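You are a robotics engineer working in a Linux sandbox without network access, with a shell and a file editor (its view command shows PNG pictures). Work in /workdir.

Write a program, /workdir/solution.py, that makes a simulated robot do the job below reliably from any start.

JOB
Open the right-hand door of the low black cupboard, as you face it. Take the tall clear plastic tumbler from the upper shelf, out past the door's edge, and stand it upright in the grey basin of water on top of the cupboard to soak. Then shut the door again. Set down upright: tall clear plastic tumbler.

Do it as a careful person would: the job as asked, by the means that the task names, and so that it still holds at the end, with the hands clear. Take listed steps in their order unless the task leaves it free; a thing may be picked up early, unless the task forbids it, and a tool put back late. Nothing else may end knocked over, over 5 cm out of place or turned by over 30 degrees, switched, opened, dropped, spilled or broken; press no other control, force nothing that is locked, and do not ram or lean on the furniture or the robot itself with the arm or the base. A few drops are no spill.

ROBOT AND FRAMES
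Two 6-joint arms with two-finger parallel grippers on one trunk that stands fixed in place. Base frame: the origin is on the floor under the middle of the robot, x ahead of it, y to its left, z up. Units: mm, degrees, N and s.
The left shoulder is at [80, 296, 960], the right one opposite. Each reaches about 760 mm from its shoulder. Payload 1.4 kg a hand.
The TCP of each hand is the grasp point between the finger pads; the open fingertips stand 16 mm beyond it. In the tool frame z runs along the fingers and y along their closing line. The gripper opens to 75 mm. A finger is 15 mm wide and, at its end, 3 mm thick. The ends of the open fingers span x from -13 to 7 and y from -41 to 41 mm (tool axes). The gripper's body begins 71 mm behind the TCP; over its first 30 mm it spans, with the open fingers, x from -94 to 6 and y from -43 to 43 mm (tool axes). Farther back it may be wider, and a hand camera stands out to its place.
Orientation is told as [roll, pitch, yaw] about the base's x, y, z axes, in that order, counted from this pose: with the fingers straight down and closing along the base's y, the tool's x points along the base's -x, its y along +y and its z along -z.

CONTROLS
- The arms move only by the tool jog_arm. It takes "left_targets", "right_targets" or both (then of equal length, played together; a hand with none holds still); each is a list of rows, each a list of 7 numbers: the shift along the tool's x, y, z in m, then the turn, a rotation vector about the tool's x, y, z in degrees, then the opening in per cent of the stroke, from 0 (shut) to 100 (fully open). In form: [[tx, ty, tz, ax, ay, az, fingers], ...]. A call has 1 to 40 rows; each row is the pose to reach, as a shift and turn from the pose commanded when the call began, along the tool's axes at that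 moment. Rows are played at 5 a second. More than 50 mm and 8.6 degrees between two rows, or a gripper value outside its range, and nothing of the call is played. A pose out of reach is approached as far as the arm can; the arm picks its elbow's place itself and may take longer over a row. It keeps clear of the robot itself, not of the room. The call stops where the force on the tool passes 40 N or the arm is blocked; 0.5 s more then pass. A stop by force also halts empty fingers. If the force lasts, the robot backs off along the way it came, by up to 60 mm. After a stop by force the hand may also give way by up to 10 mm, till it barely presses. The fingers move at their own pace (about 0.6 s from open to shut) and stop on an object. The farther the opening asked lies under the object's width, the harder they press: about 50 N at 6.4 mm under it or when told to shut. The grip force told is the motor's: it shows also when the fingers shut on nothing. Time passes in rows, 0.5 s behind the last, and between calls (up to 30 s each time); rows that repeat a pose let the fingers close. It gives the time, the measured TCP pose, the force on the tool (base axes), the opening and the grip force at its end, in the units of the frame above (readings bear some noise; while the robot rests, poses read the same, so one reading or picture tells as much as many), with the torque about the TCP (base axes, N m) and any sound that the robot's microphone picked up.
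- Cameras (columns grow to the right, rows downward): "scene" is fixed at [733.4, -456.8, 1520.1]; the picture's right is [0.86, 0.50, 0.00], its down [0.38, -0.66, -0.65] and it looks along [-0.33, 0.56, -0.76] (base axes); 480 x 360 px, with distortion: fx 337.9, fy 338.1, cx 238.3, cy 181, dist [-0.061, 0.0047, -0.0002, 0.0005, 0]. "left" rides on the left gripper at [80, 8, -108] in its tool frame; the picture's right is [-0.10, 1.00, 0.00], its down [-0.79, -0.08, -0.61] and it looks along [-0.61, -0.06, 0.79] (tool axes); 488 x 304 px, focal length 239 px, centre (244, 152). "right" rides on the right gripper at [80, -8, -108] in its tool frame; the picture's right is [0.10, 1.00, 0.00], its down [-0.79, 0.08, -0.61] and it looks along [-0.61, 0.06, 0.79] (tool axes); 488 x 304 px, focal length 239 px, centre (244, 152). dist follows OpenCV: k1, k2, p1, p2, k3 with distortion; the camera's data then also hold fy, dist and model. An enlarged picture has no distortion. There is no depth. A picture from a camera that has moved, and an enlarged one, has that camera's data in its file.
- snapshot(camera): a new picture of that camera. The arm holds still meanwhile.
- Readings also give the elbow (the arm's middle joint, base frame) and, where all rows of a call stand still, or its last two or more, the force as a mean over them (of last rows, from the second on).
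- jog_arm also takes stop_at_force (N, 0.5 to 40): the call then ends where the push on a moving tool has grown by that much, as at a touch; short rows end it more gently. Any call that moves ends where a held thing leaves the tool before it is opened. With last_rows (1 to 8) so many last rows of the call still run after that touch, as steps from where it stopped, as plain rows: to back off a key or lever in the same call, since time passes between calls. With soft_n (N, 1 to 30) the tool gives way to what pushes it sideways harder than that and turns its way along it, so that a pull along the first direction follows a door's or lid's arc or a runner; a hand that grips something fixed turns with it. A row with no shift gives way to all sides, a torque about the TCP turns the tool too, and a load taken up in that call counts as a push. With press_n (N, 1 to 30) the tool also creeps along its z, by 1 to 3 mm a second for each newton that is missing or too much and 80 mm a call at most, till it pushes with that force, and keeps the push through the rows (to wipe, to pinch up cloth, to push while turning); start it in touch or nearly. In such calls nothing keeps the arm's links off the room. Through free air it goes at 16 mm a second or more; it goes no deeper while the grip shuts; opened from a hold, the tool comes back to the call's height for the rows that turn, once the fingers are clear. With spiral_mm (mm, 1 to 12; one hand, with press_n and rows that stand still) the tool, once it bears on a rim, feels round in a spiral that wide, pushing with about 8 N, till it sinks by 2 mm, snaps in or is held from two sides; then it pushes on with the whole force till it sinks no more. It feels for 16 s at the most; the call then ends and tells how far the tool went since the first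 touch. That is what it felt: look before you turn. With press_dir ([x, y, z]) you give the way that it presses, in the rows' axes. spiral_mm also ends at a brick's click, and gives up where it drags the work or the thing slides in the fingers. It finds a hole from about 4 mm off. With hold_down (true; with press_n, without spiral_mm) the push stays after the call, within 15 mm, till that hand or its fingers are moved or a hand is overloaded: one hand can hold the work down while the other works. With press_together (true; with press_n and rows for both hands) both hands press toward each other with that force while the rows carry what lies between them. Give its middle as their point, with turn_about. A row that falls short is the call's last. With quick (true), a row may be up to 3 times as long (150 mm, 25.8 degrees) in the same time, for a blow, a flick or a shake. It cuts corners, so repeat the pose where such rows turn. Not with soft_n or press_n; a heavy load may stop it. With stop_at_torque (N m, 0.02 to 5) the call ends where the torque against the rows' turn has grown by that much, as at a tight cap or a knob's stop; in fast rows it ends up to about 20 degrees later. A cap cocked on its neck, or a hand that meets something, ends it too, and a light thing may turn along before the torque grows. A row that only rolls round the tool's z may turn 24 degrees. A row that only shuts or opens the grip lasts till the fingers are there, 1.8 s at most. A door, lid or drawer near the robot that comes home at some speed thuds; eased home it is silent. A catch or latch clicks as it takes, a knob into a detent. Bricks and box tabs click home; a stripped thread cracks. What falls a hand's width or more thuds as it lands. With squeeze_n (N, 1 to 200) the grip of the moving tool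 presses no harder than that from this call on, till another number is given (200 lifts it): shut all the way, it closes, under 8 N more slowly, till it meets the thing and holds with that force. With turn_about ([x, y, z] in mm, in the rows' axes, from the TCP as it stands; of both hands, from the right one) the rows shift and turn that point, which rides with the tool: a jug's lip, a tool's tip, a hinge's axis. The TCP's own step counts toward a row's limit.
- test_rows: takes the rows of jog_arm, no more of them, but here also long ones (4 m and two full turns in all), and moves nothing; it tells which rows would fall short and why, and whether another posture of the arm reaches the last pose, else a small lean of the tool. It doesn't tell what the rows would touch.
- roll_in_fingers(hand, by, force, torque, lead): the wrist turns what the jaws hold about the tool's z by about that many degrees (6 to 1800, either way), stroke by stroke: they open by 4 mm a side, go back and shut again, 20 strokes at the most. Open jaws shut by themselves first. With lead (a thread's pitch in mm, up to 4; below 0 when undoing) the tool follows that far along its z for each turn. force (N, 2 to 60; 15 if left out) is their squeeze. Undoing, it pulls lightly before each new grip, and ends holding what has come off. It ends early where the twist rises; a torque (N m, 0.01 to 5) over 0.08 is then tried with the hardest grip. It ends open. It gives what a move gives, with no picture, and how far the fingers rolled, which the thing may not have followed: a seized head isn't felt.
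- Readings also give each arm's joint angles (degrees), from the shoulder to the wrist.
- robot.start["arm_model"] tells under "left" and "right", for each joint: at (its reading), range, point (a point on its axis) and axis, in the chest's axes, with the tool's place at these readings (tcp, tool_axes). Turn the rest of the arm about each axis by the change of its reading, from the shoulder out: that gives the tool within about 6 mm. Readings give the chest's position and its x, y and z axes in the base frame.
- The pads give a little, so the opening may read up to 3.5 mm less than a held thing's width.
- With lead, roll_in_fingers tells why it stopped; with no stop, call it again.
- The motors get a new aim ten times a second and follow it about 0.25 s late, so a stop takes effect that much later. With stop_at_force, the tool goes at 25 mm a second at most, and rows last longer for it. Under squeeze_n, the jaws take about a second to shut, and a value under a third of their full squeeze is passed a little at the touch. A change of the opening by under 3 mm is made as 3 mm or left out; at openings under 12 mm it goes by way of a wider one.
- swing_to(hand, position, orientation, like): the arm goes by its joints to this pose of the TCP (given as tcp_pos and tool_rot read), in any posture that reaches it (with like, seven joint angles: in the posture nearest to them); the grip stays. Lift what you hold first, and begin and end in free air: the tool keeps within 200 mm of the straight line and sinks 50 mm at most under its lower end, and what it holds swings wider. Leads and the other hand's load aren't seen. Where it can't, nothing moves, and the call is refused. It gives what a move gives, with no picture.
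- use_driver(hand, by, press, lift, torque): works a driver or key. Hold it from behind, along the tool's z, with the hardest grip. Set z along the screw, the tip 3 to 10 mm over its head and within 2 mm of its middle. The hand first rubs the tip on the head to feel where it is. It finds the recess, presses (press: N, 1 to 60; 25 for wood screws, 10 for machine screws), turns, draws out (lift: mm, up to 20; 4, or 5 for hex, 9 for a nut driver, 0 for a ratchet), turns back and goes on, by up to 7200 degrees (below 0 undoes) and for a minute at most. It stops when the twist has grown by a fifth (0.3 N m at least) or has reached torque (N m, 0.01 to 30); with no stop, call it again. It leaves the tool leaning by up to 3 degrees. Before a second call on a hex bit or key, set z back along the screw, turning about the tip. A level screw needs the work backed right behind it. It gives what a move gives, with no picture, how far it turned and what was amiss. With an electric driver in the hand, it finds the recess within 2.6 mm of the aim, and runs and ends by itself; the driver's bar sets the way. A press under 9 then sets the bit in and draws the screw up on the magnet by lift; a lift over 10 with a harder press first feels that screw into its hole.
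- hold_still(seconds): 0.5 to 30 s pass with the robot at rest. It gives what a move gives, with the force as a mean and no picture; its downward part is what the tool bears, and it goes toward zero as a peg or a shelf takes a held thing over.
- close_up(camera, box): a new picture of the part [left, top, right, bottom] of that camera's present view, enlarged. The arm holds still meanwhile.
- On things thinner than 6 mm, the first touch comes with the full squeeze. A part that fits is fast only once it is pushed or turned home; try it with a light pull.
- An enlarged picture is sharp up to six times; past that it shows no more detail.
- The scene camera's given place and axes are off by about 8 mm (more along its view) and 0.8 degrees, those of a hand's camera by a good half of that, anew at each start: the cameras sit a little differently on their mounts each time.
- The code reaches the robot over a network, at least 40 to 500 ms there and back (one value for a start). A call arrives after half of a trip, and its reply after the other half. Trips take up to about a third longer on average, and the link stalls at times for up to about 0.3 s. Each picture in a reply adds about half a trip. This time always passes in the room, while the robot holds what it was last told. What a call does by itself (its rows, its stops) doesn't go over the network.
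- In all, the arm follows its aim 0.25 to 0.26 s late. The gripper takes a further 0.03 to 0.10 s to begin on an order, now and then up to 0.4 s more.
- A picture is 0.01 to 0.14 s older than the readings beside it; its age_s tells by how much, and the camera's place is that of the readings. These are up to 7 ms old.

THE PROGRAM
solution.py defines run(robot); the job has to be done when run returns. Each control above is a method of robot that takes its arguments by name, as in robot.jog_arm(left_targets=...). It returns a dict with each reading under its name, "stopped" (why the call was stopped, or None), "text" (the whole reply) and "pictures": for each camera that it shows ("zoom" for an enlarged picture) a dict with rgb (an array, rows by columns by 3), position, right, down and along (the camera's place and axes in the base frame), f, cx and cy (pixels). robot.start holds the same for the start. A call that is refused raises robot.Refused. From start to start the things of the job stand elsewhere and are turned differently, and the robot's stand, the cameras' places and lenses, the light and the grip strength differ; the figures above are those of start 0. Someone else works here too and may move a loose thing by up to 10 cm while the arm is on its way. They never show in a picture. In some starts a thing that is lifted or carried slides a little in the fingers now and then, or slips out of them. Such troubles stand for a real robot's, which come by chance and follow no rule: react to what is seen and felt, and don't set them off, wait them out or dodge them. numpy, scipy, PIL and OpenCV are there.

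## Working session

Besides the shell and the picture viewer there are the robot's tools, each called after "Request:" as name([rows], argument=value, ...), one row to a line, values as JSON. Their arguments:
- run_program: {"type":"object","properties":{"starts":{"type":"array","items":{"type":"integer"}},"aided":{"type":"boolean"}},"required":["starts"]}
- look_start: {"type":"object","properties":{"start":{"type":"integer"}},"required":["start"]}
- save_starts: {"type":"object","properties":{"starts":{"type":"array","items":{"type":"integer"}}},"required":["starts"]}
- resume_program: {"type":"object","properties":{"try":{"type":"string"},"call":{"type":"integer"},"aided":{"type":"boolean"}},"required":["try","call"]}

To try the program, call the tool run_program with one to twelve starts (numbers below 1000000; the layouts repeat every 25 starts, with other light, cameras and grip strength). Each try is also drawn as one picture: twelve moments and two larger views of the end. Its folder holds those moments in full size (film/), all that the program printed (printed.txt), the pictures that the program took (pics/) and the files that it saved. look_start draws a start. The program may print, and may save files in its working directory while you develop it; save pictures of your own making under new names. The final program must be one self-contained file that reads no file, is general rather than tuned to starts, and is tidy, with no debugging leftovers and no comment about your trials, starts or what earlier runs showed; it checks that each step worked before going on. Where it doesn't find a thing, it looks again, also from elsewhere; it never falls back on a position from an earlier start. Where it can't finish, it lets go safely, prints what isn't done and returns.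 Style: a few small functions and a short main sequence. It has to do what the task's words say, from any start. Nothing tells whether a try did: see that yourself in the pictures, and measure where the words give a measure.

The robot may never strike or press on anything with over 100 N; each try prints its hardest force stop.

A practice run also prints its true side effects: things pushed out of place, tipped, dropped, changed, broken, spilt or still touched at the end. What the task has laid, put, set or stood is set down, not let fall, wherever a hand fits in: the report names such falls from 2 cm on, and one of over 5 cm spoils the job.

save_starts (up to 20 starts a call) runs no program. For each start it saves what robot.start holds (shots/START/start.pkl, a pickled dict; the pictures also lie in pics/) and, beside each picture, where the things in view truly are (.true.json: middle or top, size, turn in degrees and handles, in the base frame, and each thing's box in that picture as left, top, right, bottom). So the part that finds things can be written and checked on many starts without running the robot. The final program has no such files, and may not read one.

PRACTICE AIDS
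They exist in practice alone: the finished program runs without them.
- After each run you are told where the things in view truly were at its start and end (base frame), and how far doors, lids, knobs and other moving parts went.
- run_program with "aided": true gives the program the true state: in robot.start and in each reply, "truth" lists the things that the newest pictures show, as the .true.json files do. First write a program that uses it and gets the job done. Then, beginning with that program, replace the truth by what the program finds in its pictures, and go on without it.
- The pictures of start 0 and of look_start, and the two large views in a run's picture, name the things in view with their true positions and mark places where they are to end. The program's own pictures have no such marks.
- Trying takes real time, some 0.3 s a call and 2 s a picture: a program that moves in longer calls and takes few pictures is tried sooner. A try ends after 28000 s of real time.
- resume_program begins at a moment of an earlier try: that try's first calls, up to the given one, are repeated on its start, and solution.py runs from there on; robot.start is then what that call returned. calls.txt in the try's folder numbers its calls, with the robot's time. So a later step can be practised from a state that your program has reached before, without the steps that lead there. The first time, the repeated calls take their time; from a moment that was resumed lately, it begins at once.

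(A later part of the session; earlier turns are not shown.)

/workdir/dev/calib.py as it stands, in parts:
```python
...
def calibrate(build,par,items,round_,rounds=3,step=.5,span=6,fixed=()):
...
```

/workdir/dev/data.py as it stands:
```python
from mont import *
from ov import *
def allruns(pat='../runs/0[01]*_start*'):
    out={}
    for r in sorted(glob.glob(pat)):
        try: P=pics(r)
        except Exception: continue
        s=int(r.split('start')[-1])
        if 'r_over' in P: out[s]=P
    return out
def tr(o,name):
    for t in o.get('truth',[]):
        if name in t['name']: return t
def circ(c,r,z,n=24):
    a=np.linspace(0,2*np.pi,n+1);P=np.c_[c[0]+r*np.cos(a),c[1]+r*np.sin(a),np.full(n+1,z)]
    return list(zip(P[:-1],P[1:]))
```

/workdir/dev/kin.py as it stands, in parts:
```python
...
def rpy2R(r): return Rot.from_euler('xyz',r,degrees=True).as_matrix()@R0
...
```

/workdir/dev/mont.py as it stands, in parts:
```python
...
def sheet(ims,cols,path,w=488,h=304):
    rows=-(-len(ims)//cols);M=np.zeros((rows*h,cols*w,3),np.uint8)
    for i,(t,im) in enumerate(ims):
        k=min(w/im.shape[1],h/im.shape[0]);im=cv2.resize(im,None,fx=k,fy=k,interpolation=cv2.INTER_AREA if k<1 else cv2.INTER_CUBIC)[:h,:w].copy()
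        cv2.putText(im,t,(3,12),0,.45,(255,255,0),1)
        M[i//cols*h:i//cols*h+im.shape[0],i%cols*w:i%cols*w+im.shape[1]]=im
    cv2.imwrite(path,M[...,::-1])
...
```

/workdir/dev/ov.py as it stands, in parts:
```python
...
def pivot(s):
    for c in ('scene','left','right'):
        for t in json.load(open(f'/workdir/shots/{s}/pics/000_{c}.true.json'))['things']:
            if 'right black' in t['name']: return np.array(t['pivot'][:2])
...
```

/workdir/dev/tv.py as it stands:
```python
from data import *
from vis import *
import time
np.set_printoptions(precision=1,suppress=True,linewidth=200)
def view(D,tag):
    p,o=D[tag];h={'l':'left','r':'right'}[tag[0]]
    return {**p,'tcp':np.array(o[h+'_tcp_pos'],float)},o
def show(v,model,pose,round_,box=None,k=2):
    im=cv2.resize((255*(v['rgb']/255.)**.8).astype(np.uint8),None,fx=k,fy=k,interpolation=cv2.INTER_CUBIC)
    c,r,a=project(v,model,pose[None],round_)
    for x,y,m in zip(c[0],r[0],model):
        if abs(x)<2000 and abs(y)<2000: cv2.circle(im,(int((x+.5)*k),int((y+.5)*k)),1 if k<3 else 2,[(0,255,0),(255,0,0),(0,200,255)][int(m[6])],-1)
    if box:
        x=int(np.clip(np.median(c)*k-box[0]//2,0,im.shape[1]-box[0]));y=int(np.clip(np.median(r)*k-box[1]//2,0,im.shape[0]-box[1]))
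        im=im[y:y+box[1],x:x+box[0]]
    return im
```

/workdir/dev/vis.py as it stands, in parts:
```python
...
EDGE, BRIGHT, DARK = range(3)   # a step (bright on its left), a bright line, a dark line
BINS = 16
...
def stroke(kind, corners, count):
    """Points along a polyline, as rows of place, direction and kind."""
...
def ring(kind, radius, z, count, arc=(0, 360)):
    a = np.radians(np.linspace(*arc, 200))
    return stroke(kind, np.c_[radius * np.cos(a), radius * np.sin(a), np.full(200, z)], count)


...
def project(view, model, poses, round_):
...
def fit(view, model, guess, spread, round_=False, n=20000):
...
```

```bash
cd /workdir/dev; cat > t4.py <<'E'
from calib import *
D=allruns()
def build(ro,zo,ri,zi,rb,zb,rs,ss):
    return np.vstack([ring(EDGE,ro,zo,48),ring(BRIGHT,ri,zi,32),ring(EDGE,rb,zb,10,(110,250))]+[stroke(EDGE,[(-10,s*rs,5),(-15,s*ss,50)][::-s],6) for s in (1,-1)])
items=[]
for s in sorted(D):
  for tag in ('l_over','l_back','l_b0'):
    if tag not in D[s] or s in (13,20,22,3,12): continue
    v,o=view(D[s],tag);b=[t for p,o in D[s].values() for t in o['truth'] if 'basin' in t['name'] and 'top' in t][0]['top'];t=np.r_[b[:2],800]
    items.append((v,[*t,0,0,0],[60,60,15,0,7,7],t))
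par=dict(ro=84,zo=56,ri=82,zi=57,rb=66,zb=0,rs=66,ss=78)
par,P,rel=calibrate(build,par,items,True,4,step=.5,fixed=('ro',))
M=build(**par)
sheet([('',show(v,M,p,True,(480,360),3)) for (v,*_),p in list(zip(items,P))[:16]],4,'/workdir/pics/sheet2.png',480,360)
E
python t4.py
```

```text
{'ro': 84.0, 'zo': 56.0, 'ri': 82.0, 'zi': 57.0, 'rb': 66.0, 'zb': 0.0, 'rs': 66.0, 'ss': 78.0} q 0.676 min 0.39 
  fwd,left,z,%range,roll,pitch,yaw mean [ 3.1 -1.  -0.9  0.6  0.3 -0.1  0. ] sd [ 7.5 10.   3.   1.3  0.9  2.5  0. ]
{'ro': 84.0, 'zo': 56.0, 'ri': 82.0, 'zi': 55.5, 'rb': 63.0, 'zb': 0.5, 'rs': 68.5, 'ss': 81.0} q 0.737 min 0.38 
  fwd,left,z,%range,roll,pitch,yaw mean [ 2.2 -2.4 -0.6  0.4  0.  -0.1  0. ] sd [8.5 9.1 2.4 1.4 0.7 2.3 0. ]
{'ro': 84.0, 'zo': 56.0, 'ri': 80.5, 'zi': 54.5, 'rb': 63.0, 'zb': 0.5, 'rs': 68.5, 'ss': 81.0} q 0.760 min 0.43 
  fwd,left,z,%range,roll,pitch,yaw mean [-0.2 -2.7 -1.   0.1 -0.1  0.2  0. ] sd [7.7 8.3 4.  1.2 0.8 2.3 0. ]
{'ro': 84.0, 'zo': 56.0, 'ri': 80.5, 'zi': 54.5, 'rb': 63.0, 'zb': 0.5, 'rs': 68.5, 'ss': 81.0} q 0.764 min 0.45 
  fwd,left,z,%range,roll,pitch,yaw mean [-0.4 -2.7  0.1 -0.  -0.   0.   0. ] sd [7.8 8.5 2.8 1.3 0.9 2.4 0. ]
[84 84 85 85 82 82 86 82 87 87 86 85 84 85 85 84 84 81 75 74 65 59 58 61 54 62 57 60 65 68 82 87 86 85 82 80 80 77 83 81 82 81 86 84 82 85 87 86 66 70 76 78 73 76 79 79 76 79 80 85 71 65 68 67 67 68
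 70 81 89 88 81 71 67 69 68 70 71 66 68 70 61 62 64 70 76 74 75 71 72 57 75 76 77 78 81 81 78 77 77 81 82 80]
```

View /workdir/pics/sheet2.png

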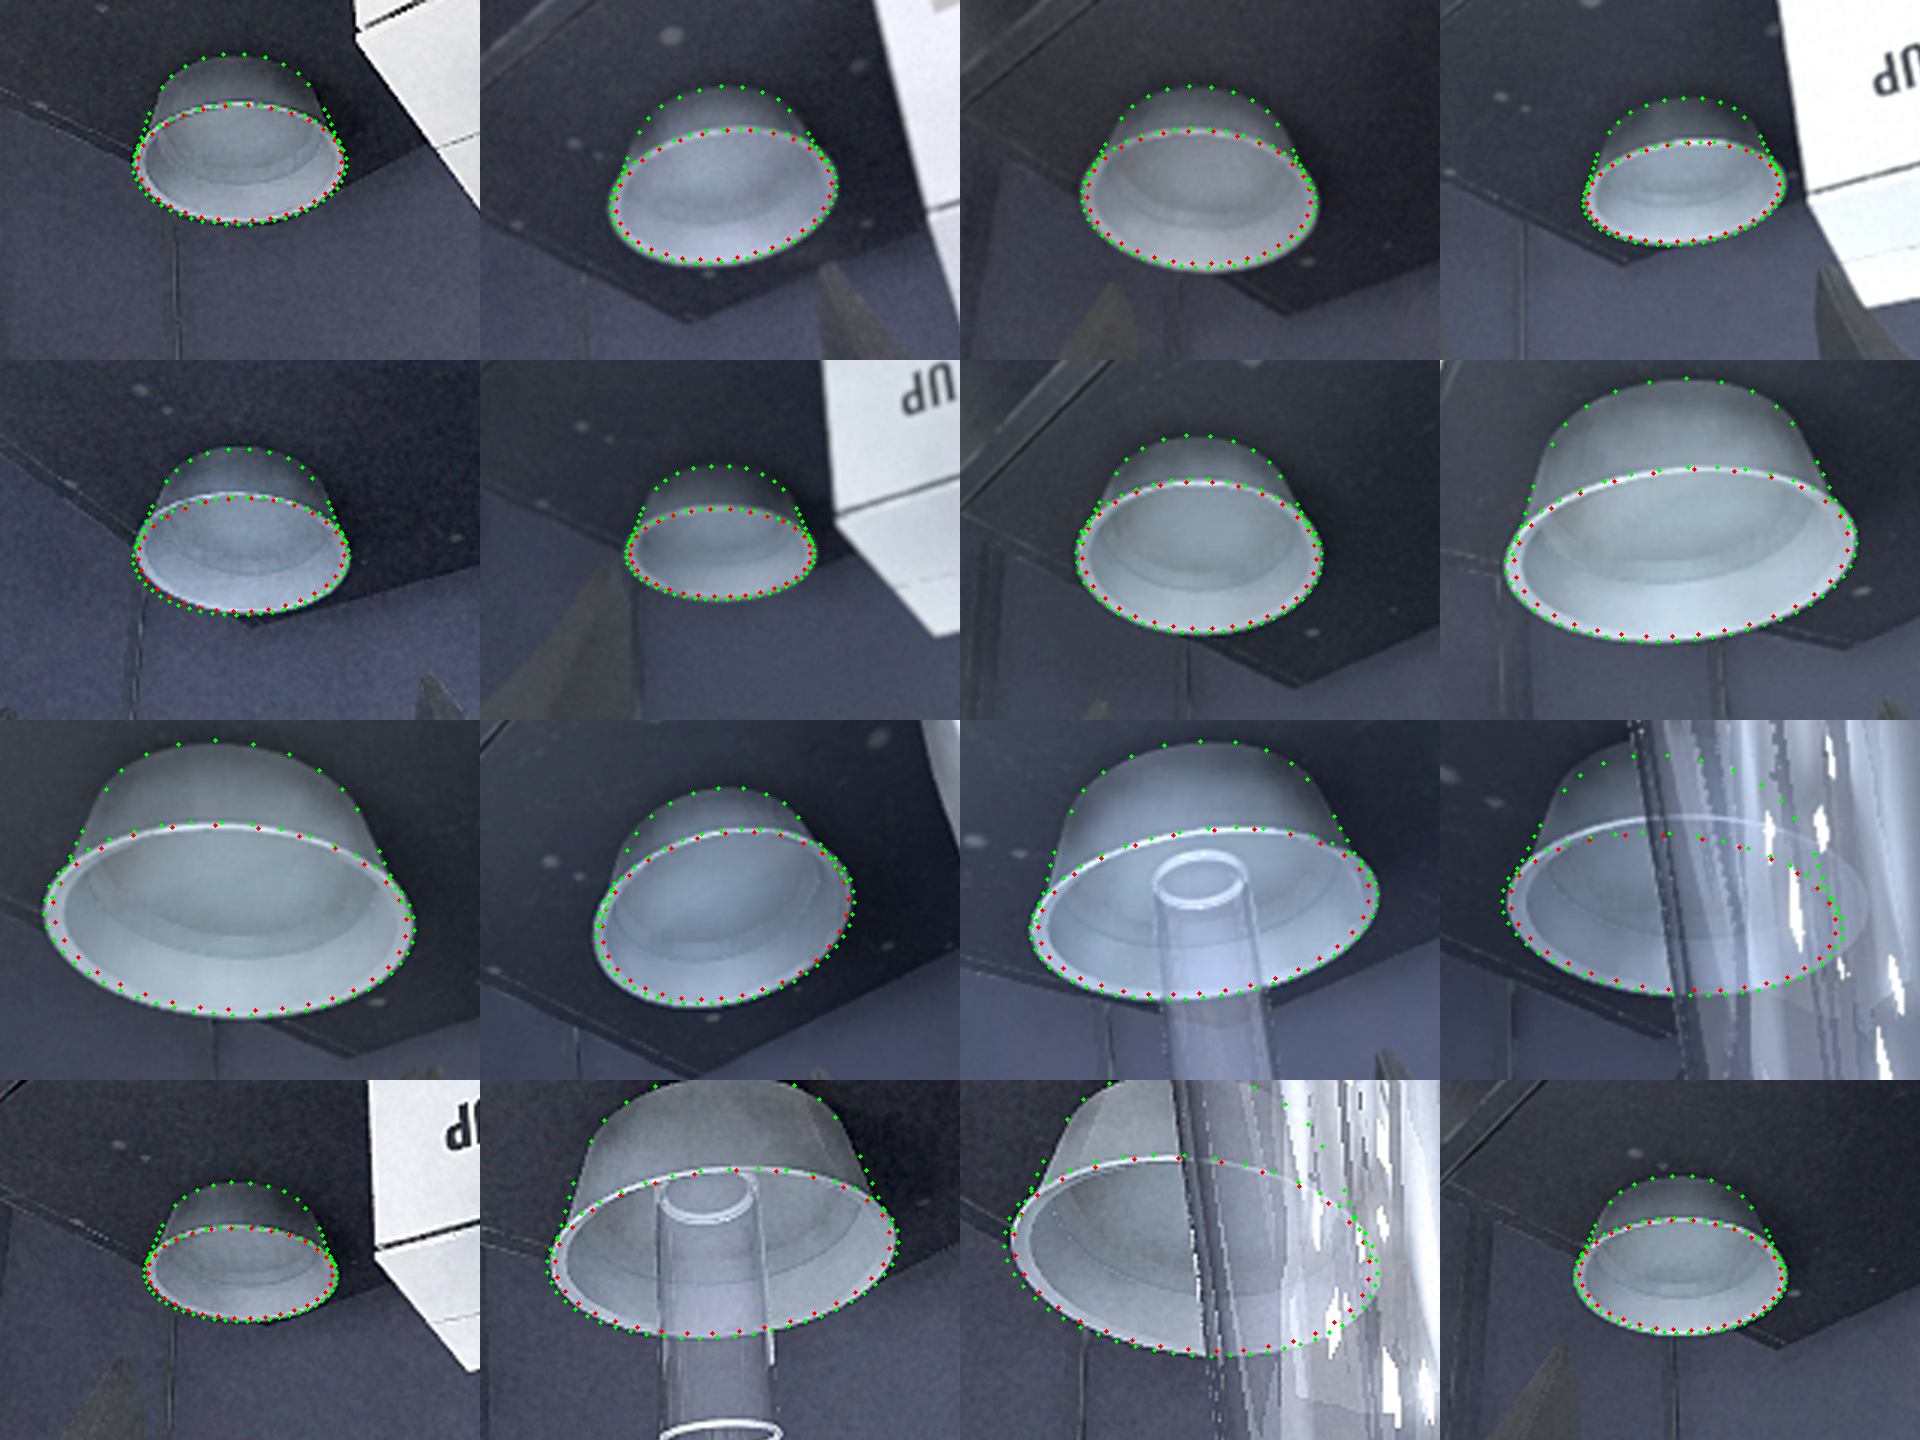

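```bash
cd /workdir/dev; cat > plan.py <<'E'
import numpy as np
from scipy.spatial.transform import Rotation as Rot
UP=np.array([0,0,1.])
def aim(head,down):
    return Rot.from_euler('ZY',[head,down-90],degrees=True).as_matrix()@np.diag([-1.,1,-1])
def level(v): return np.r_[v[:2],0]/np.hypot(*v[:2])
def posture(base,pos,rot):
    wrist=pos+rot@[-44,0,-166]
    out=level(wrist-base);side=np.cross(UP,out)
    link=np.arctan2(rot[:,2]@out,rot[2,2])%(2*np.pi)
    fore=wrist-74*(np.sin(link)*out+np.cos(link)*UP)
    span=fore-base-20*out;far=np.linalg.norm(span)
    bend=np.arccos(np.clip((far**2-264**2-252**2)/(2*264*252),-1,1))
    upper=np.arctan2(span@out,span[2])-np.arctan2(252*np.sin(bend),264+252*np.cos(bend))
    elbow=base+20*out+264*(np.sin(upper)*out+np.cos(upper)*UP)
    q=np.degrees([upper,bend+.24,link-upper-bend-.24,np.arcsin(rot[:,2]@side),np.arctan2(-rot[:,0]@side,rot[:,1]@side)])
    return min(*([118,175,88,88,118]-np.abs(q)),(516-far)/2),elbow,fore,wrist,q
if __name__=='__main__':
    from col2 import L
    np.set_printoptions(precision=1,suppress=True)
    for p,h,d in (([423,340,553],75,15),([545,204,553],38,20),([780,234,908],10,20),([428,110,1010],0,20),([322,155,630],35,48)):
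        p=np.array(p,float);q,e=L.ik(p,aim(h,d),[10,70,120,-40,90,0]);print(q,e,posture(np.array([60,300,960.]),p,aim(h,d)))
E
python plan.py
```

```text
[ 17.8  91.4  86.3  12.5 164.7 100.6] 0.13755494062611617 (np.float64(13.244975787563106), array([330.4, 213.4, 953.4]), array([396.9, 192.1, 711.3]), array([384.4, 196.1, 638.5]), array([ 91.4,  86.2,  12.5,  74.8, 100.5]))
[ 26.1  94.6  81.6 -46.4 147.7  35.1] 0.00824620488971273 (np.float64(23.361069899271556), array([314.4, 175.7, 938.6]), array([382.8, 142.2, 698.4]), array([433.9, 117.2, 651.1]), array([ 94.6,  81.5, -46.4,  57.7,  35.1]))
[  8.9  69.6  38.6   2.8 107.7   6.7] 0.04105615619893181 (np.float64(5.801357136850186), array([ 324.6,  258.8, 1051. ]), array([ 573. ,  220.1, 1032.7]), array([ 641.2,  209.5, 1006.1]), array([69.8, 38.1,  3.1, 17.7,  6.7]))
[ 40.   -6.4 129.2  -7.5 127.1  16. ] 0.00135883193740638 (np.float64(45.84378917893352), array([  53.2,  305.7, 1222.4]), array([ 235.8,  152.9, 1139.8]), array([ 287.1,  110. , 1108.1]), array([ -6.3, 129.2,  -7.5,  37.1,  16. ]))
[ 43.9  56.1 132.5 -18.5 131.   75.2] 0.047763895445926206 (np.float64(42.50644707103851), array([ 232.7,  134.1, 1106.7]), array([248.6, 118.8, 855.7]), array([257.8, 110. , 782.8]), array([ 56.2, 132.5, -18.6,  41. ,  75.1]))
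```

```bash
cd /workdir/dev; cat > t5.py <<'E'
from calib import *
from kin import rpy2R
D=allruns()
def tips(o0,o1,o2,i0,i1,i2,zt):
    parts=[]
    for s in (1,-1):
        outer=[(7,s*o2,-30),(7,s*o1,-8),(7,s*o0,12)];inner=[(i0,s*37.5,15),(i1,s*37.5,-8),(i2,s*37.5,-30)]
        end=[(6,s*40,zt),(6,s*37.5,zt)]
        parts+=[stroke(EDGE,outer[::s],16),stroke(EDGE,inner[::s],16),stroke(EDGE,end[::s],3)]
    return np.vstack(parts)
items=[];who=[]
for s in sorted(D):
  for tag in ('l_in0','l_in1','l_in2'):
    if tag not in D[s]: continue
    v,o=view(D[s],tag);R=rpy2R(o['left_tool_rot'])
    w={**v,'position':R.T@(v['position']-v['tcp']),'tcp':np.zeros(3),**{k:R.T@v[k] for k in('right','down','along')}}
    items.append((w,np.zeros(6),[12,12,12,1.5,1,1],np.zeros(3)));who.append((s,tag))
print(items[0][0]['position'],items[5][0]['position'],items[9][0]['position'],items[9][0]['f'],items[0][0]['f'])
par=dict(o0=41,o1=44,o2=51,i0=-6,i1=-22,i2=-44,zt=16)
par,P,rel=calibrate(tips,par,items,False,4,step=.5,fixed=())
P=np.array(P);print(P.mean(0),P.std(0))
for w,p in list(zip(who,P))[:30]: print(w,p)
M=tips(**par)
sheet([('',show(v,M,p,False,(640,400),3)) for (v,*_),p in list(zip(items,P))[2:26:2]],3,'/workdir/pics/sheet2.png',640,400)
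E
python t5.py
```

```text
[  80.5    8.8 -107.6] [  80.6    6.9 -107.1] [  78.5    6.8 -106.6] 239.3 239.3
{'o0': 41.0, 'o1': 44.0, 'o2': 51.0, 'i0': -6.0, 'i1': -22.0, 'i2': -44.0, 'zt': 16.0} q 0.140 min 0.08 
  fwd,left,z,%range,roll,pitch,yaw mean [ 4.8  0.4  2.4  3.6  0.   0.  -0.1] sd [6.7 6.3 6.6 5.4 0.2 0.1 0.3]
{'o0': 42.5, 'o1': 43.5, 'o2': 48.0, 'i0': -6.0, 'i1': -22.0, 'i2': -44.0, 'zt': 16.0} q 0.209 min 0.10 
  fwd,left,z,%range,roll,pitch,yaw mean [ 5.7  0.5  3.7  4.8  0.1  0.1 -0. ] sd [6.8 5.6 6.8 6.  0.2 0.2 0.3]
{'o0': 42.5, 'o1': 43.5, 'o2': 45.5, 'i0': -6.0, 'i1': -22.0, 'i2': -44.0, 'zt': 18.0} q 0.266 min 0.12 
  fwd,left,z,%range,roll,pitch,yaw mean [ 5.7  0.3  3.5  4.6 -0.   0.1 -0. ] sd [6.6 5.5 6.7 5.7 0.2 0.2 0.3]
{'o0': 42.5, 'o1': 43.5, 'o2': 45.5, 'i0': -6.0, 'i1': -22.0, 'i2': -44.0, 'zt': 18.0} q 0.275 min 0.11 
  fwd,left,z,%range,roll,pitch,yaw mean [ 6.3 -0.   2.9  4.5  0.   0.  -0.1] sd [5.8 4.9 6.5 5.4 0.2 0.2 0.4]
[51 55 56 58 59 63 64 65 66 67 68 66 66 64 68 67  5  3  3  2  0  0  0  0  0  0  1  1  1  3  4  4  9 11 12 51 48 52 53 55 52 52 50 47 46 44 46 41 45 44 43  3  3  2  2  2  0  1  1  2  1  3  2  3  4  4
  4  6  9  8]
[-6.3 -0.6  2.9 -0.1 -0.  -0. ] [5.9 4.8 6.5 0.4 0.2 0.2]
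(0, 'l_in0') [10.2 -6.3 -3.2 -0.2 -0.2 -0.1]
(0, 'l_in1') [-5.1  1.8  6.8  0.1  0.  -0.1]
(0, 'l_in2') [-5.5  1.9  0.8 -0.2 -0.1 -0. ]
(1, 'l_in0') [  6.7 -12.8 -14.8  -0.2  -0.1  -0.1]
(1, 'l_in1') [-11.7  -5.2   5.4  -0.2  -0.3   0.3]
(1, 'l_in2') [-8.2 -5.7 -6.1 -0.4 -0.2  0. ]
(2, 'l_in0') [-8.2  4.5 13.5 -0.2  0.1 -0.1]
(2, 'l_in1') [-7.5  3.7  9.4 -0.8 -0.2 -0.1]
(2, 'l_in2') [-5.2  3.   2.  -0.3  0.2 -0.3]
(3, 'l_in0') [-8.1  3.2  7.2  0.3 -0.1 -0.3]
(3, 'l_in1') [-5.5  3.5 12.8 -0.2  0.   0. ]
(3, 'l_in2') [-5.2  3.6 -0.1 -0.4 -0.   0.2]
(4, 'l_in0') [ 2.1 -7.8 -0.   0.1 -0.2 -0.3]
(4, 'l_in1') [-14.    2.9   2.9   0.1  -0.2  -0.2]
(4, 'l_in2') [-13.2   3.2   2.7  -0.2   0.1  -0.1]
(5, 'l_in0') [ 4.9 -9.  -5.3  0.3  0.3  0.2]
(5, 'l_in1') [-3.8 -5.6 -4.3  0.5 -0.1 -0.2]
(5, 'l_in2') [-4.1 -5.4  9.   0.1 -0.1 -0. ]
(6, 'l_in0') [-3.8  4.5  9.2 -0.2  0.2 -0.3]
(6, 'l_in1') [-2.3  3.8  4.1  0.3  0.3  0.9]
(6, 'l_in2') [-2.2  4.8 11.5 -0.1 -0.   0. ]
(7, 'l_in0') [-11.1   3.7   8.2   0.5  -0.8   0.4]
(7, 'l_in1') [-8.4  2.9  2.4 -0.3 -0.7  0.1]
(7, 'l_in2') [-8.8  2.5 -4.3  0.2  0.1 -0.1]
(8, 'l_in0') [-8.7 -7.5 -1.5 -0.1  0.   0. ]
(8, 'l_in1') [-10.   -7.6   9.2   0.2   0.2   0.3]
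(8, 'l_in2') [-6.8 -7.  -9.5  0.2  0.1 -0.1]
(9, 'l_in0') [-7.8  1.8 -4.7  0.5 -0.1 -0.1]
(9, 'l_in1') [-7.1  3.2  2.9  0.1  0.1 -0.2]
(9, 'l_in2') [-7.3  2.9  0.9 -0.2  0.   0.1]
```

View /workdir/pics/sheet2.png

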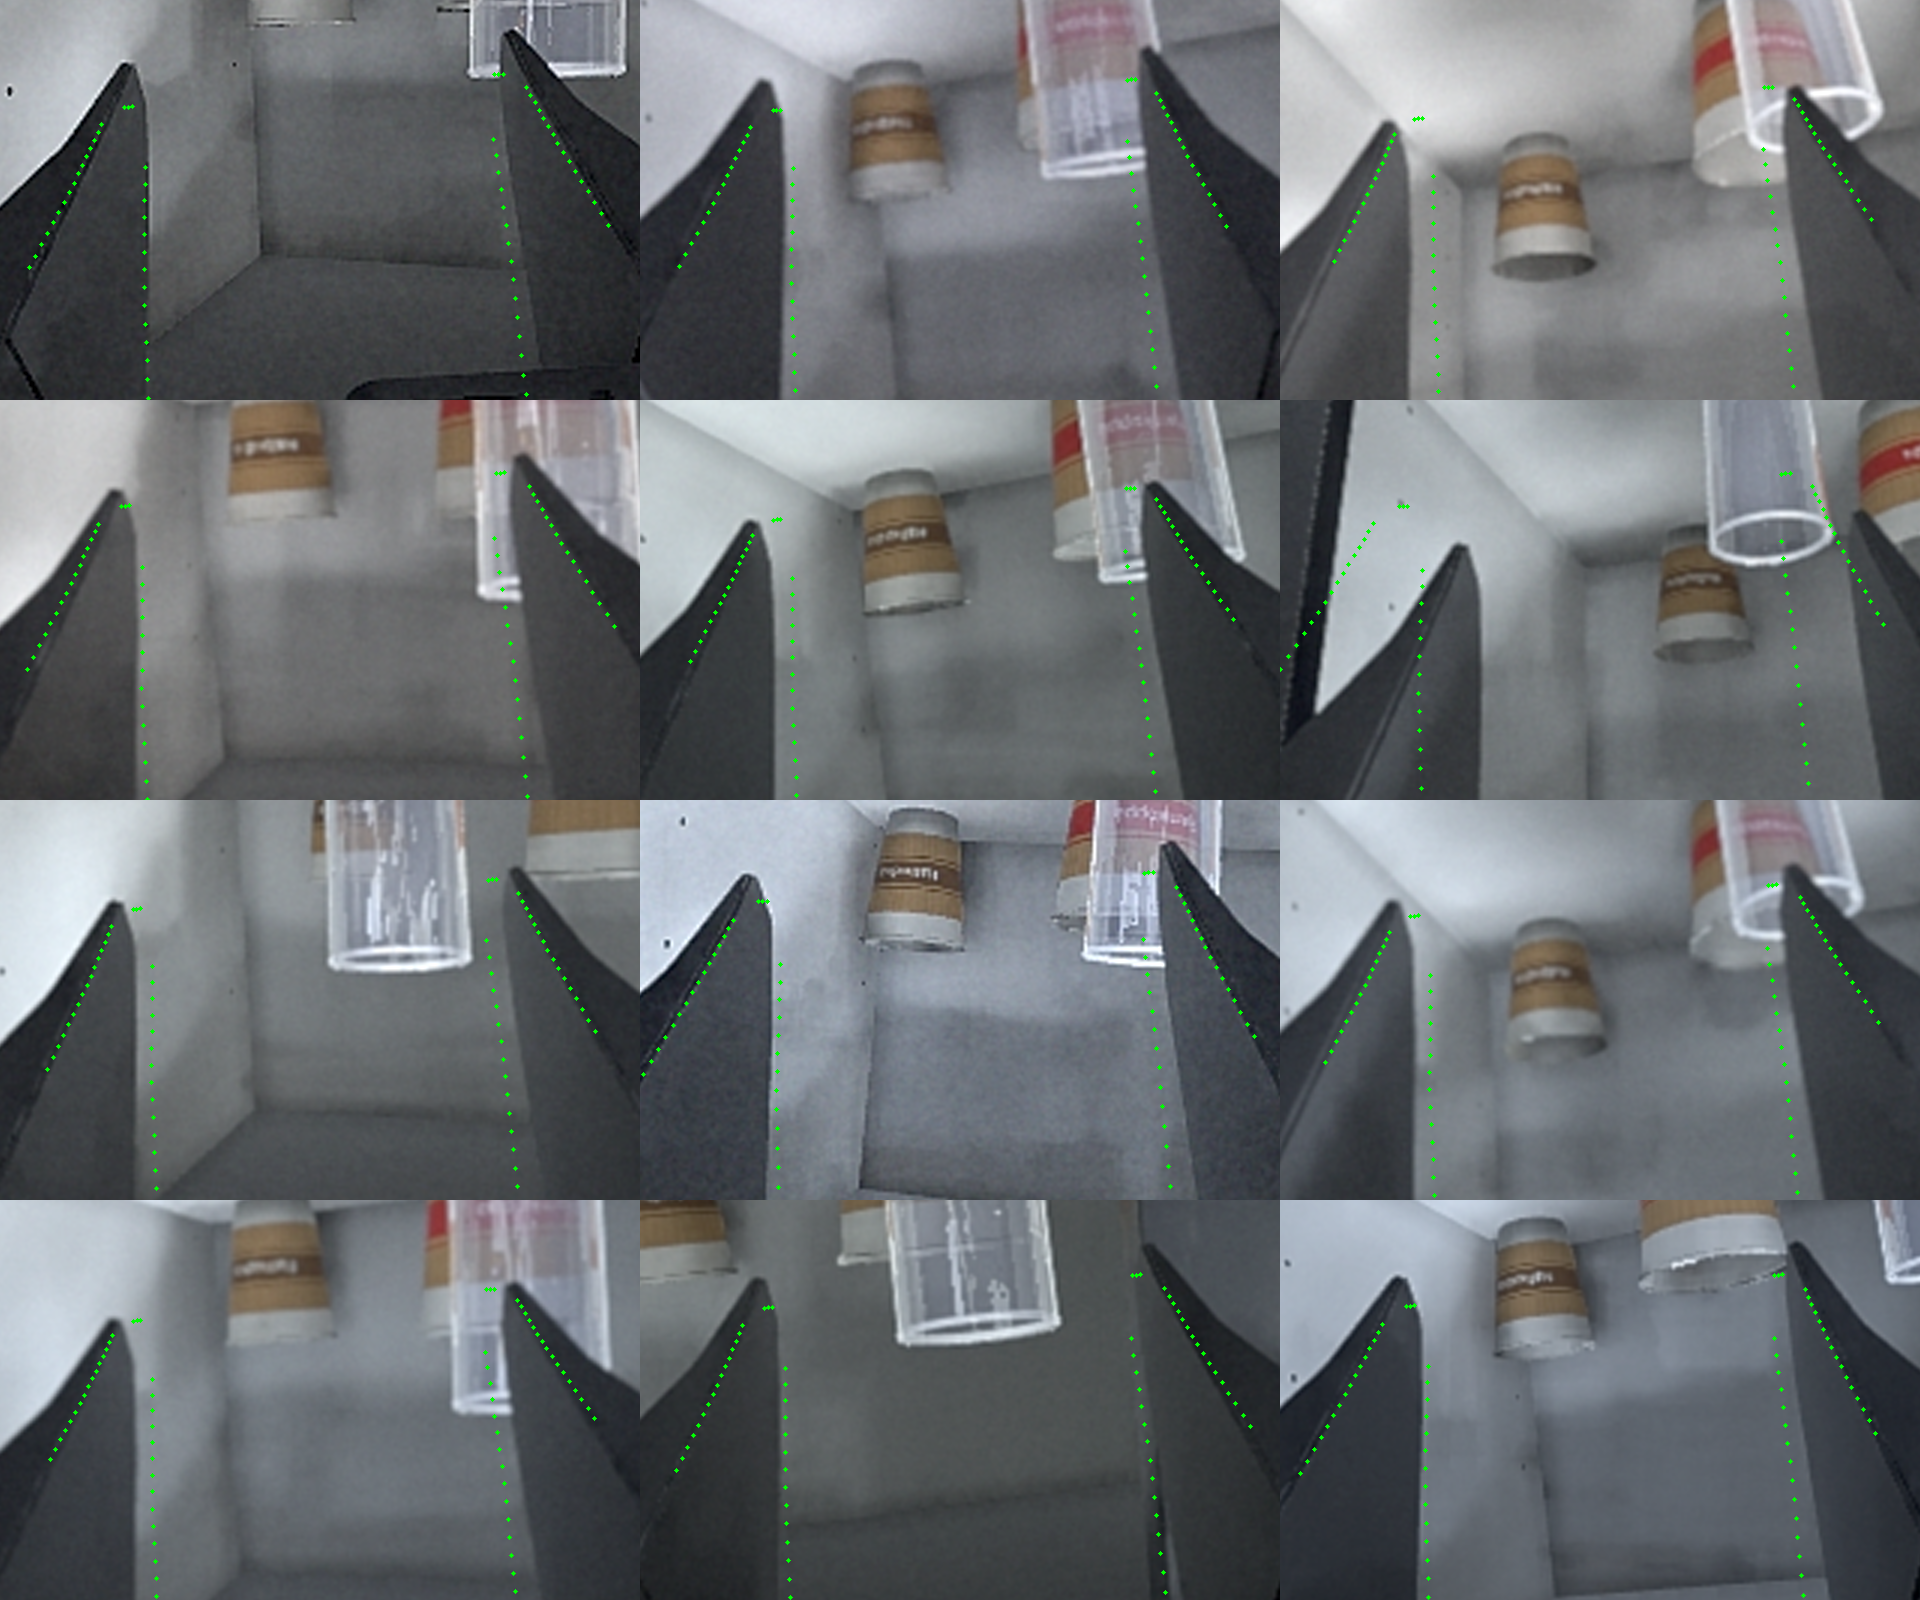

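```bash
cd /workdir/dev; sed -i 's/outer\[::s\]/outer[::-s]/; s/inner\[::s\]/inner[::-s]/; s/end\[::s\]/end[::-s]/' t5.py; python t5.py
```

```text
[  80.5    8.8 -107.6] [  80.6    6.9 -107.1] [  78.5    6.8 -106.6] 239.3 239.3
{'o0': 41.0, 'o1': 44.0, 'o2': 51.0, 'i0': -6.0, 'i1': -22.0, 'i2': -44.0, 'zt': 16.0} q 0.707 min 0.55 
  fwd,left,z,%range,roll,pitch,yaw mean [-1.1 -0.6 -0.9 -1.   0.1 -0.  -0. ] sd [3.1 3.5 3.2 2.6 0.1 0.1 0.2]
{'o0': 40.0, 'o1': 43.5, 'o2': 51.5, 'i0': -6.0, 'i1': -22.0, 'i2': -41.0, 'zt': 16.0} q 0.748 min 0.60 
  fwd,left,z,%range,roll,pitch,yaw mean [-1.  -0.6 -0.7 -0.9  0.   0.  -0. ] sd [3.  3.5 3.  2.4 0.1 0.1 0.2]
{'o0': 40.0, 'o1': 43.5, 'o2': 51.5, 'i0': -6.0, 'i1': -22.0, 'i2': -38.5, 'zt': 16.0} q 0.742 min 0.41 
  fwd,left,z,%range,roll,pitch,yaw mean [-0.9 -0.5 -0.3 -0.6  0.   0.  -0. ] sd [3.  3.5 2.9 2.2 0.1 0.1 0.2]
{'o0': 40.0, 'o1': 43.5, 'o2': 51.5, 'i0': -6.0, 'i1': -22.0, 'i2': -38.5, 'zt': 16.0} q 0.749 min 0.43 
  fwd,left,z,%range,roll,pitch,yaw mean [-0.9 -0.5 -0.3 -0.6  0.   0.  -0.1] sd [3.  3.5 2.9 2.3 0.1 0.1 0.2]
[86 86 86 86 86 85 87 84 82 81 79 80 79 80 77 75 56 55 56 59 59 61 64 65 66 66 67 68 66 66 68 63 35 61 71 85 88 86 87 86 86 86 87 88 88 87 86 85 85 87 85 69 70 73 74 74 74 75 75 76 75 74 72 68 68 67
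 65 70 67 51]
[ 0.8  0.6 -0.3 -0.1 -0.  -0. ] [2.9 3.6 2.9 0.2 0.1 0.1]
(0, 'l_in0') [ 2.9  3.5  5.8 -0.   0.  -0. ]
(0, 'l_in1') [ 3.5  2.8  4.4 -0.1 -0.   0. ]
(0, 'l_in2') [ 3.3  3.4  4.8  0.   0.  -0. ]
(1, 'l_in0') [-0.2 -3.6  1.2  0.  -0.  -0. ]
(1, 'l_in1') [-0.6 -3.6  1.6 -0.  -0.   0. ]
(1, 'l_in2') [-0.7 -3.3  1.9 -0.3  0.  -0.2]
(2, 'l_in0') [ 2.   4.  -0.3 -0.1 -0.   0. ]
(2, 'l_in1') [ 1.9  3.8 -0.   0.   0.   0. ]
(2, 'l_in2') [ 2.2  4.7 -0.2 -0.1  0.   0. ]
(3, 'l_in0') [ 1.9  3.   0.6 -0.1 -0.  -0. ]
(3, 'l_in1') [ 3.1  3.7  1.1 -0.1 -0.2  0. ]
(3, 'l_in2') [ 3.4  4.5  1.  -0.2 -0.3  0. ]
(4, 'l_in0') [-3.1  4.7 -4.4  0.1  0.2  0.2]
(4, 'l_in1') [-3.2  3.4 -4.3 -0.3 -0.1 -0. ]
(4, 'l_in2') [-2.9  4.  -5.   0.2  0.1 -0.1]
(5, 'l_in0') [ 5.2 -3.5 -5.9 -0.   0.3  0.2]
(5, 'l_in1') [ 5.5 -4.6 -5.9 -0.7  0.1  0. ]
(5, 'l_in2') [ 4.6 -4.  -3.9 -0.2 -0.1 -0.2]
(6, 'l_in0') [ 6.2  4.8  1.3 -0.3 -0.1  0. ]
(6, 'l_in1') [ 6.   4.9  1.1 -0.1 -0.  -0.1]
(6, 'l_in2') [ 6.5  5.2 -0.9 -0.1 -0.  -0. ]
(7, 'l_in0') [-0.3  4.1  1.1 -0.3 -0.1  0.1]
(7, 'l_in1') [ 0.   3.2  1.8  0.1 -0.   0. ]
(7, 'l_in2') [ 0.8  3.3  1.6  0.1 -0.1 -0.4]
(8, 'l_in0') [ 1.2 -5.4 -2.1  0.   0.1  0. ]
(8, 'l_in1') [ 1.3 -5.4 -4.7 -0.1  0.1  0.1]
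(8, 'l_in2') [ 1.1 -5.4  0.8 -0.2 -0.  -0.1]
(9, 'l_in0') [ 2.2  2.5 -4.6  0.5  0.1 -0.3]
(9, 'l_in1') [ 2.5  3.4 -3.4 -0.1  0.   0. ]
(9, 'l_in2') [ 1.8  3.6 -2.4 -0.1 -0.   0. ]
```

View /workdir/pics/sheet2.png

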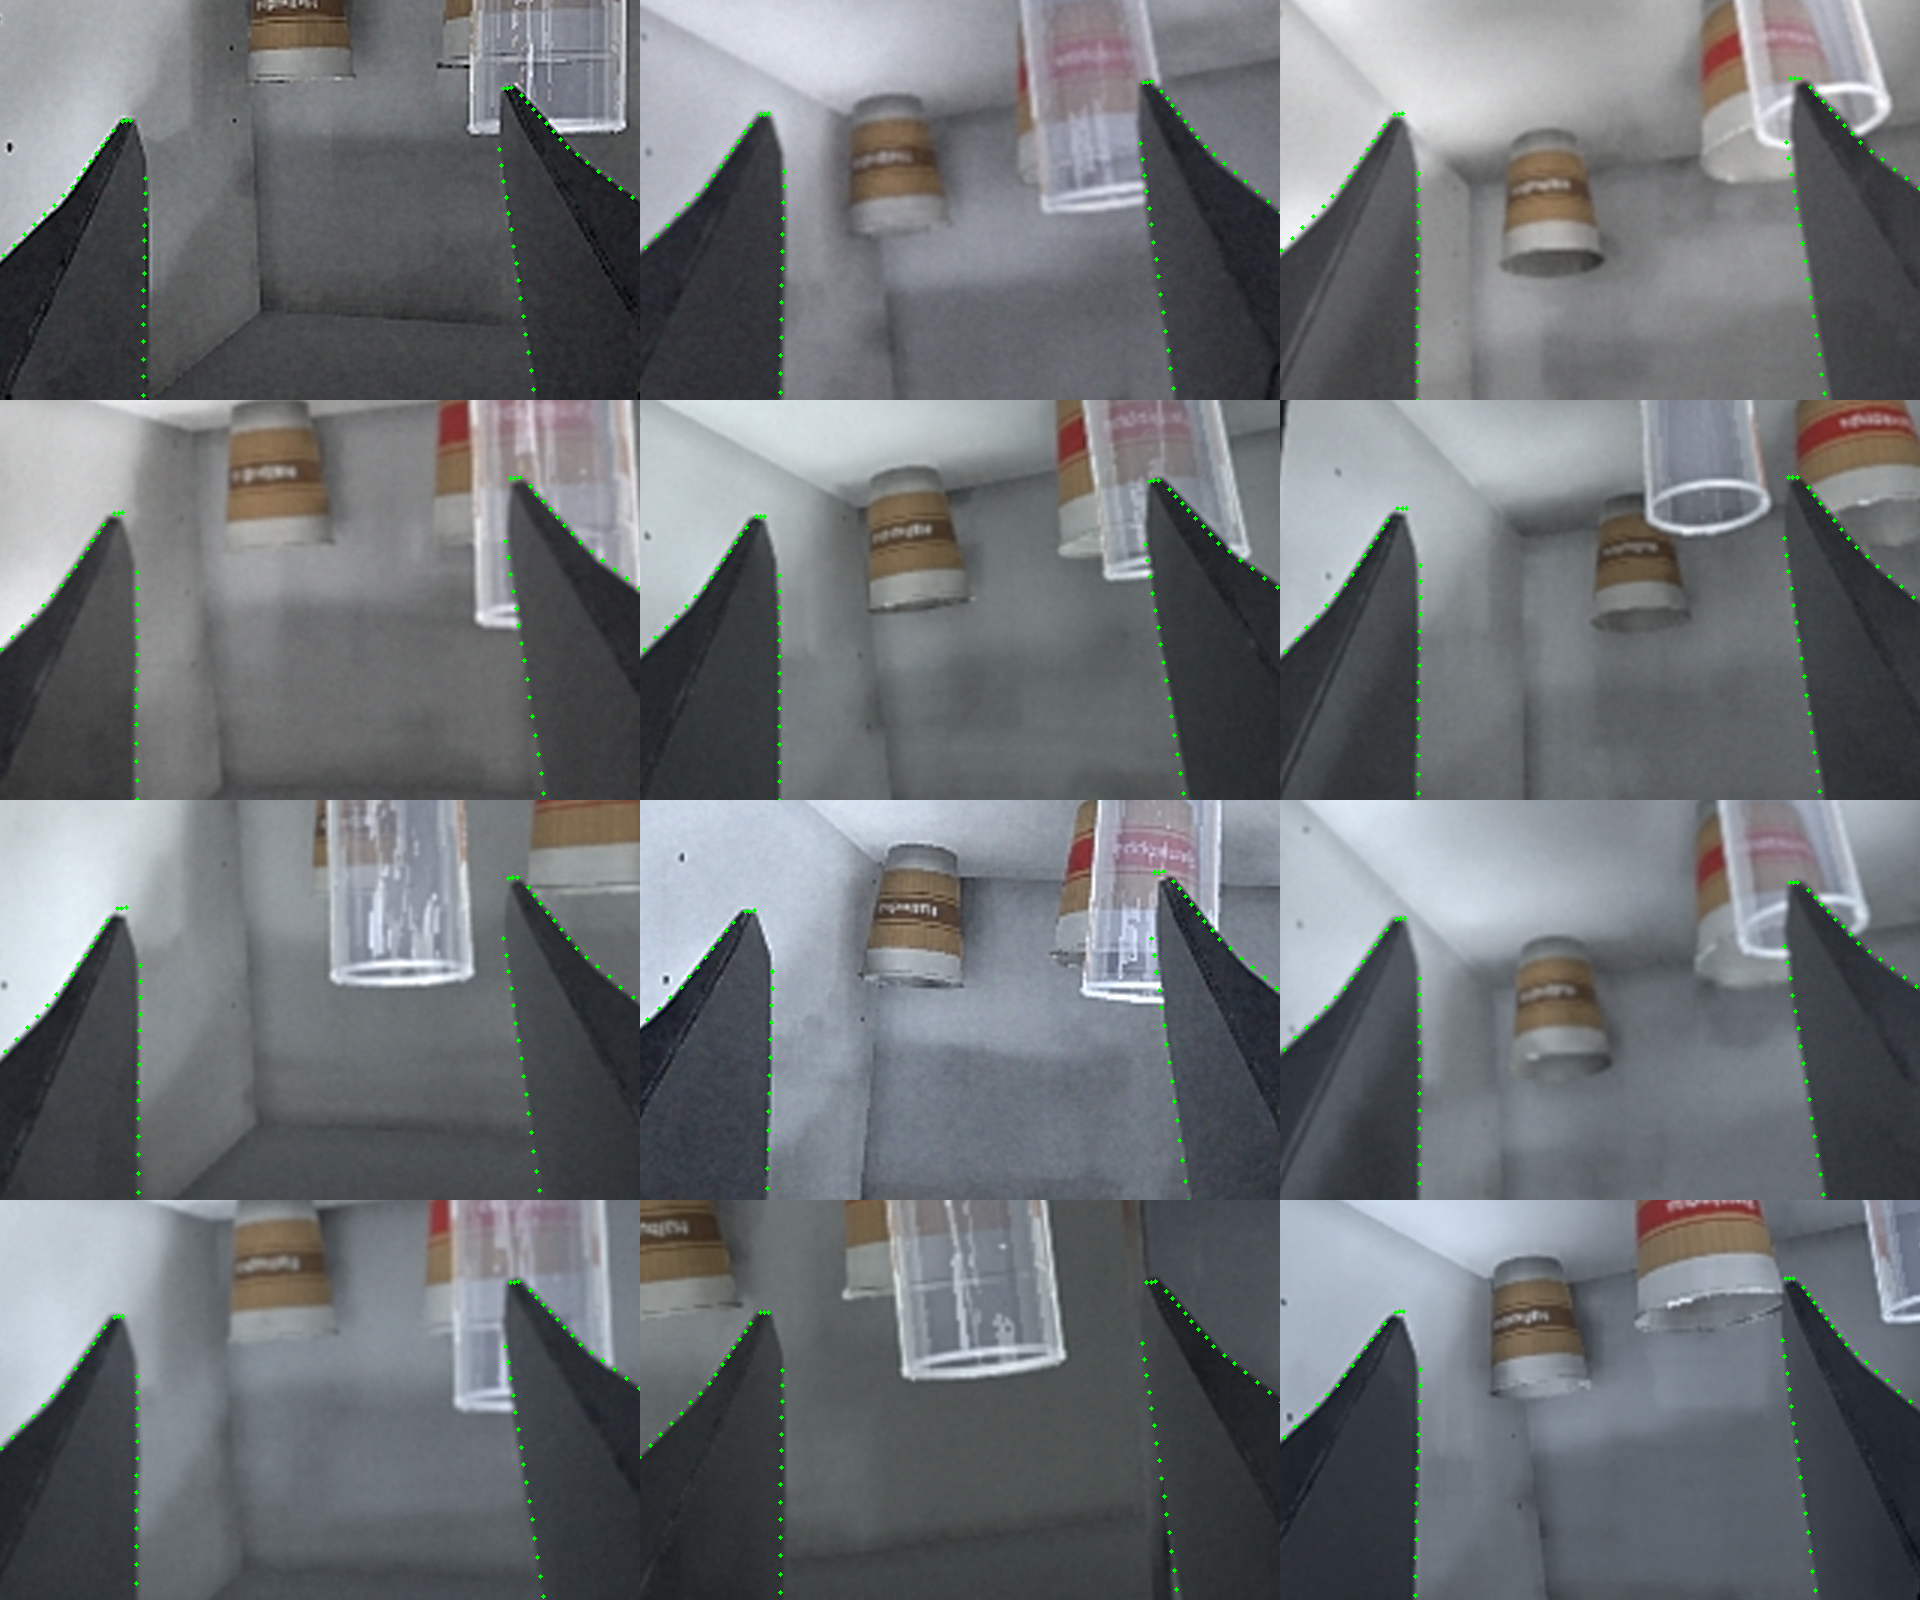

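```bash
cd /workdir/dev; cat > t6.py <<'E'
from calib import *
import vis
D=allruns()
TUM=np.vstack([ring(BRIGHT,27.2,138,32),ring(BRIGHT,24.7,6.3,16),ring(BRIGHT,22.4,1,10,(100,260))]+
   [stroke(BRIGHT,[(-3,s*25.3,6),(-3,s*26.7,138)],14) for s in(1,-1)]+[stroke(EDGE,[(-3,s*26.8,6),(-3,s*29,138)][::-s],12) for s in(1,-1)])
orig=vis.line_maps
def variant(wts,floor,sat,gain=3):
    def line_maps(rgb):
        grey = np.log(rgb.astype(np.float32)@np.float32(wts) + 15)
        gy, gx = np.gradient(cv2.GaussianBlur(grey, (0, 0), .9))
        (gyy, gxy), (_, gxx) = (np.gradient(cv2.GaussianBlur(g, (0, 0), .7)) for g in (gy, gx))
        maps = np.zeros((3, BINS) + grey.shape, np.float32)
        for k in range(BINS):
            c, s = np.cos(2 * np.pi * k / BINS), np.sin(2 * np.pi * k / BINS)
            step = s * gx - c * gy
            bend = s * s * gxx - 2 * s * c * gxy + c * c * gyy
            clutter = .5 * np.abs(gxx + gyy - bend) + .3 * np.abs(step)
            maps[:, k] = step - np.abs(c * gx + s * gy), gain * (-bend - clutter), gain * (bend - clutter)
        maps = np.maximum(maps - floor, 0)
        return maps / (maps + sat)
    return line_maps
for name,lm in (('base',variant([.33,.33,.33],.005,.04)),('blue',variant([.15,.25,.6],.005,.04)),('blue sat.02',variant([.15,.25,.6],.003,.02)),('gain5',variant([.15,.25,.6],.003,.025,5))):
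  pos=[];neg=[];bad=[]
  for s in sorted(D):
    for tag in ('l_in0','l_in1'):
        v,o=view(D[s],tag);t=np.array(tr(o,'tumbler')['centre']);t[2]=449
        g=np.r_[pivot(s),449]+230*U-100*N
        vis.line_maps=lm
        p,q=fit(v,TUM,[*g,0,0,0],[200,200,15,0,7,7],True)
        if np.linalg.norm(p[:3]-t)>45: bad.append((s,tag))
        c,r,_=project(v,TUM,p[None],True);m=np.zeros(v['rgb'].shape[:2],np.uint8);cv2.fillConvexPoly(m,cv2.convexHull(np.c_[c[0],r[0]].astype(np.int32)),1);m=cv2.dilate(m,np.ones((11,11)))
        vis.line_maps=lambda rgb:lm(rgb)*(1-m)
        pos.append(q);neg.append(fit(v,TUM,[*g,0,0,0],[200,200,15,0,7,7],True)[1])
  print(name,'pos',np.sort(pos)[:8]*100,np.median(pos),'neg',np.sort(neg)[-5:]*100,np.median(neg),bad)
E
python t6.py
```

```text
base pos [31.7 33.2 33.8 37.6 38.  38.9 40.7 41. ] 0.5991469643332741 neg [32.1 32.2 32.3 32.8 33.8] 0.22752072594382544 [(5, 'l_in1')]
blue pos [31.8 33.8 34.8 35.9 40.3 43.8 44.2 46.4] 0.5914606267755682 neg [30.8 31.6 32.5 33.2 34.7] 0.22710928483442827 [(5, 'l_in1')]
blue sat.02 pos [37.3 42.6 43.9 45.8 47.  49.9 51.7 52.4] 0.6742454528808594 neg [36.  36.3 36.4 38.  38. ] 0.2652346350929954 []
gain5 pos [37.9 44.7 47.5 47.7 48.5 50.6 51.7 53. ] 0.6874877582896839 neg [37.7 39.1 39.1 39.7 42.7] 0.27833060351285066 []
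```

```bash
cd /workdir/dev; python - <<'E'
import re
s=open('t6.py').read()
s=s[:s.index("for name,lm in")]+'''
lm=variant([.15,.25,.6],.003,.02)
out=[];po=[]
for s in sorted(D):
    for tag in ('l_in0','l_in1'):
        v,o=view(D[s],tag);t=np.array(tr(o,'tumbler')['centre']);t[2]=449
        g=np.r_[pivot(s),449]+230*U-100*N
        vis.line_maps=lm
        p,q=fit(v,TUM,[*g,0,0,0],[200,200,15,0,7,7],True)
        po.append((q,f'{s} {q:.2f}',show(v,TUM,p,True)))
        c,r,_=project(v,TUM,p[None],True);m=np.zeros(v['rgb'].shape[:2],np.uint8);cv2.fillConvexPoly(m,cv2.convexHull(np.c_[c[0],r[0]].astype(np.int32)),1);m=cv2.dilate(m,np.ones((11,11)))
        vis.line_maps=lambda rgb:lm(rgb)*(1-m)
        p,q=fit(v,TUM,[*g,0,0,0],[200,200,15,0,7,7],True)
        out.append((q,f'{s} {q:.2f}',show(v,TUM,p,True)))
out.sort(key=lambda x:-x[0]);po.sort(key=lambda x:x[0])
sheet([x[1:] for x in out[:6]+po[:3]],3,'/workdir/pics/sheet.png',650,405)
'''
open('t7.py','w').write(s)
E
sed -i 's/1 if k<3 else 2/2/' tv.py; python t7.py
```

```text
(no output)
```

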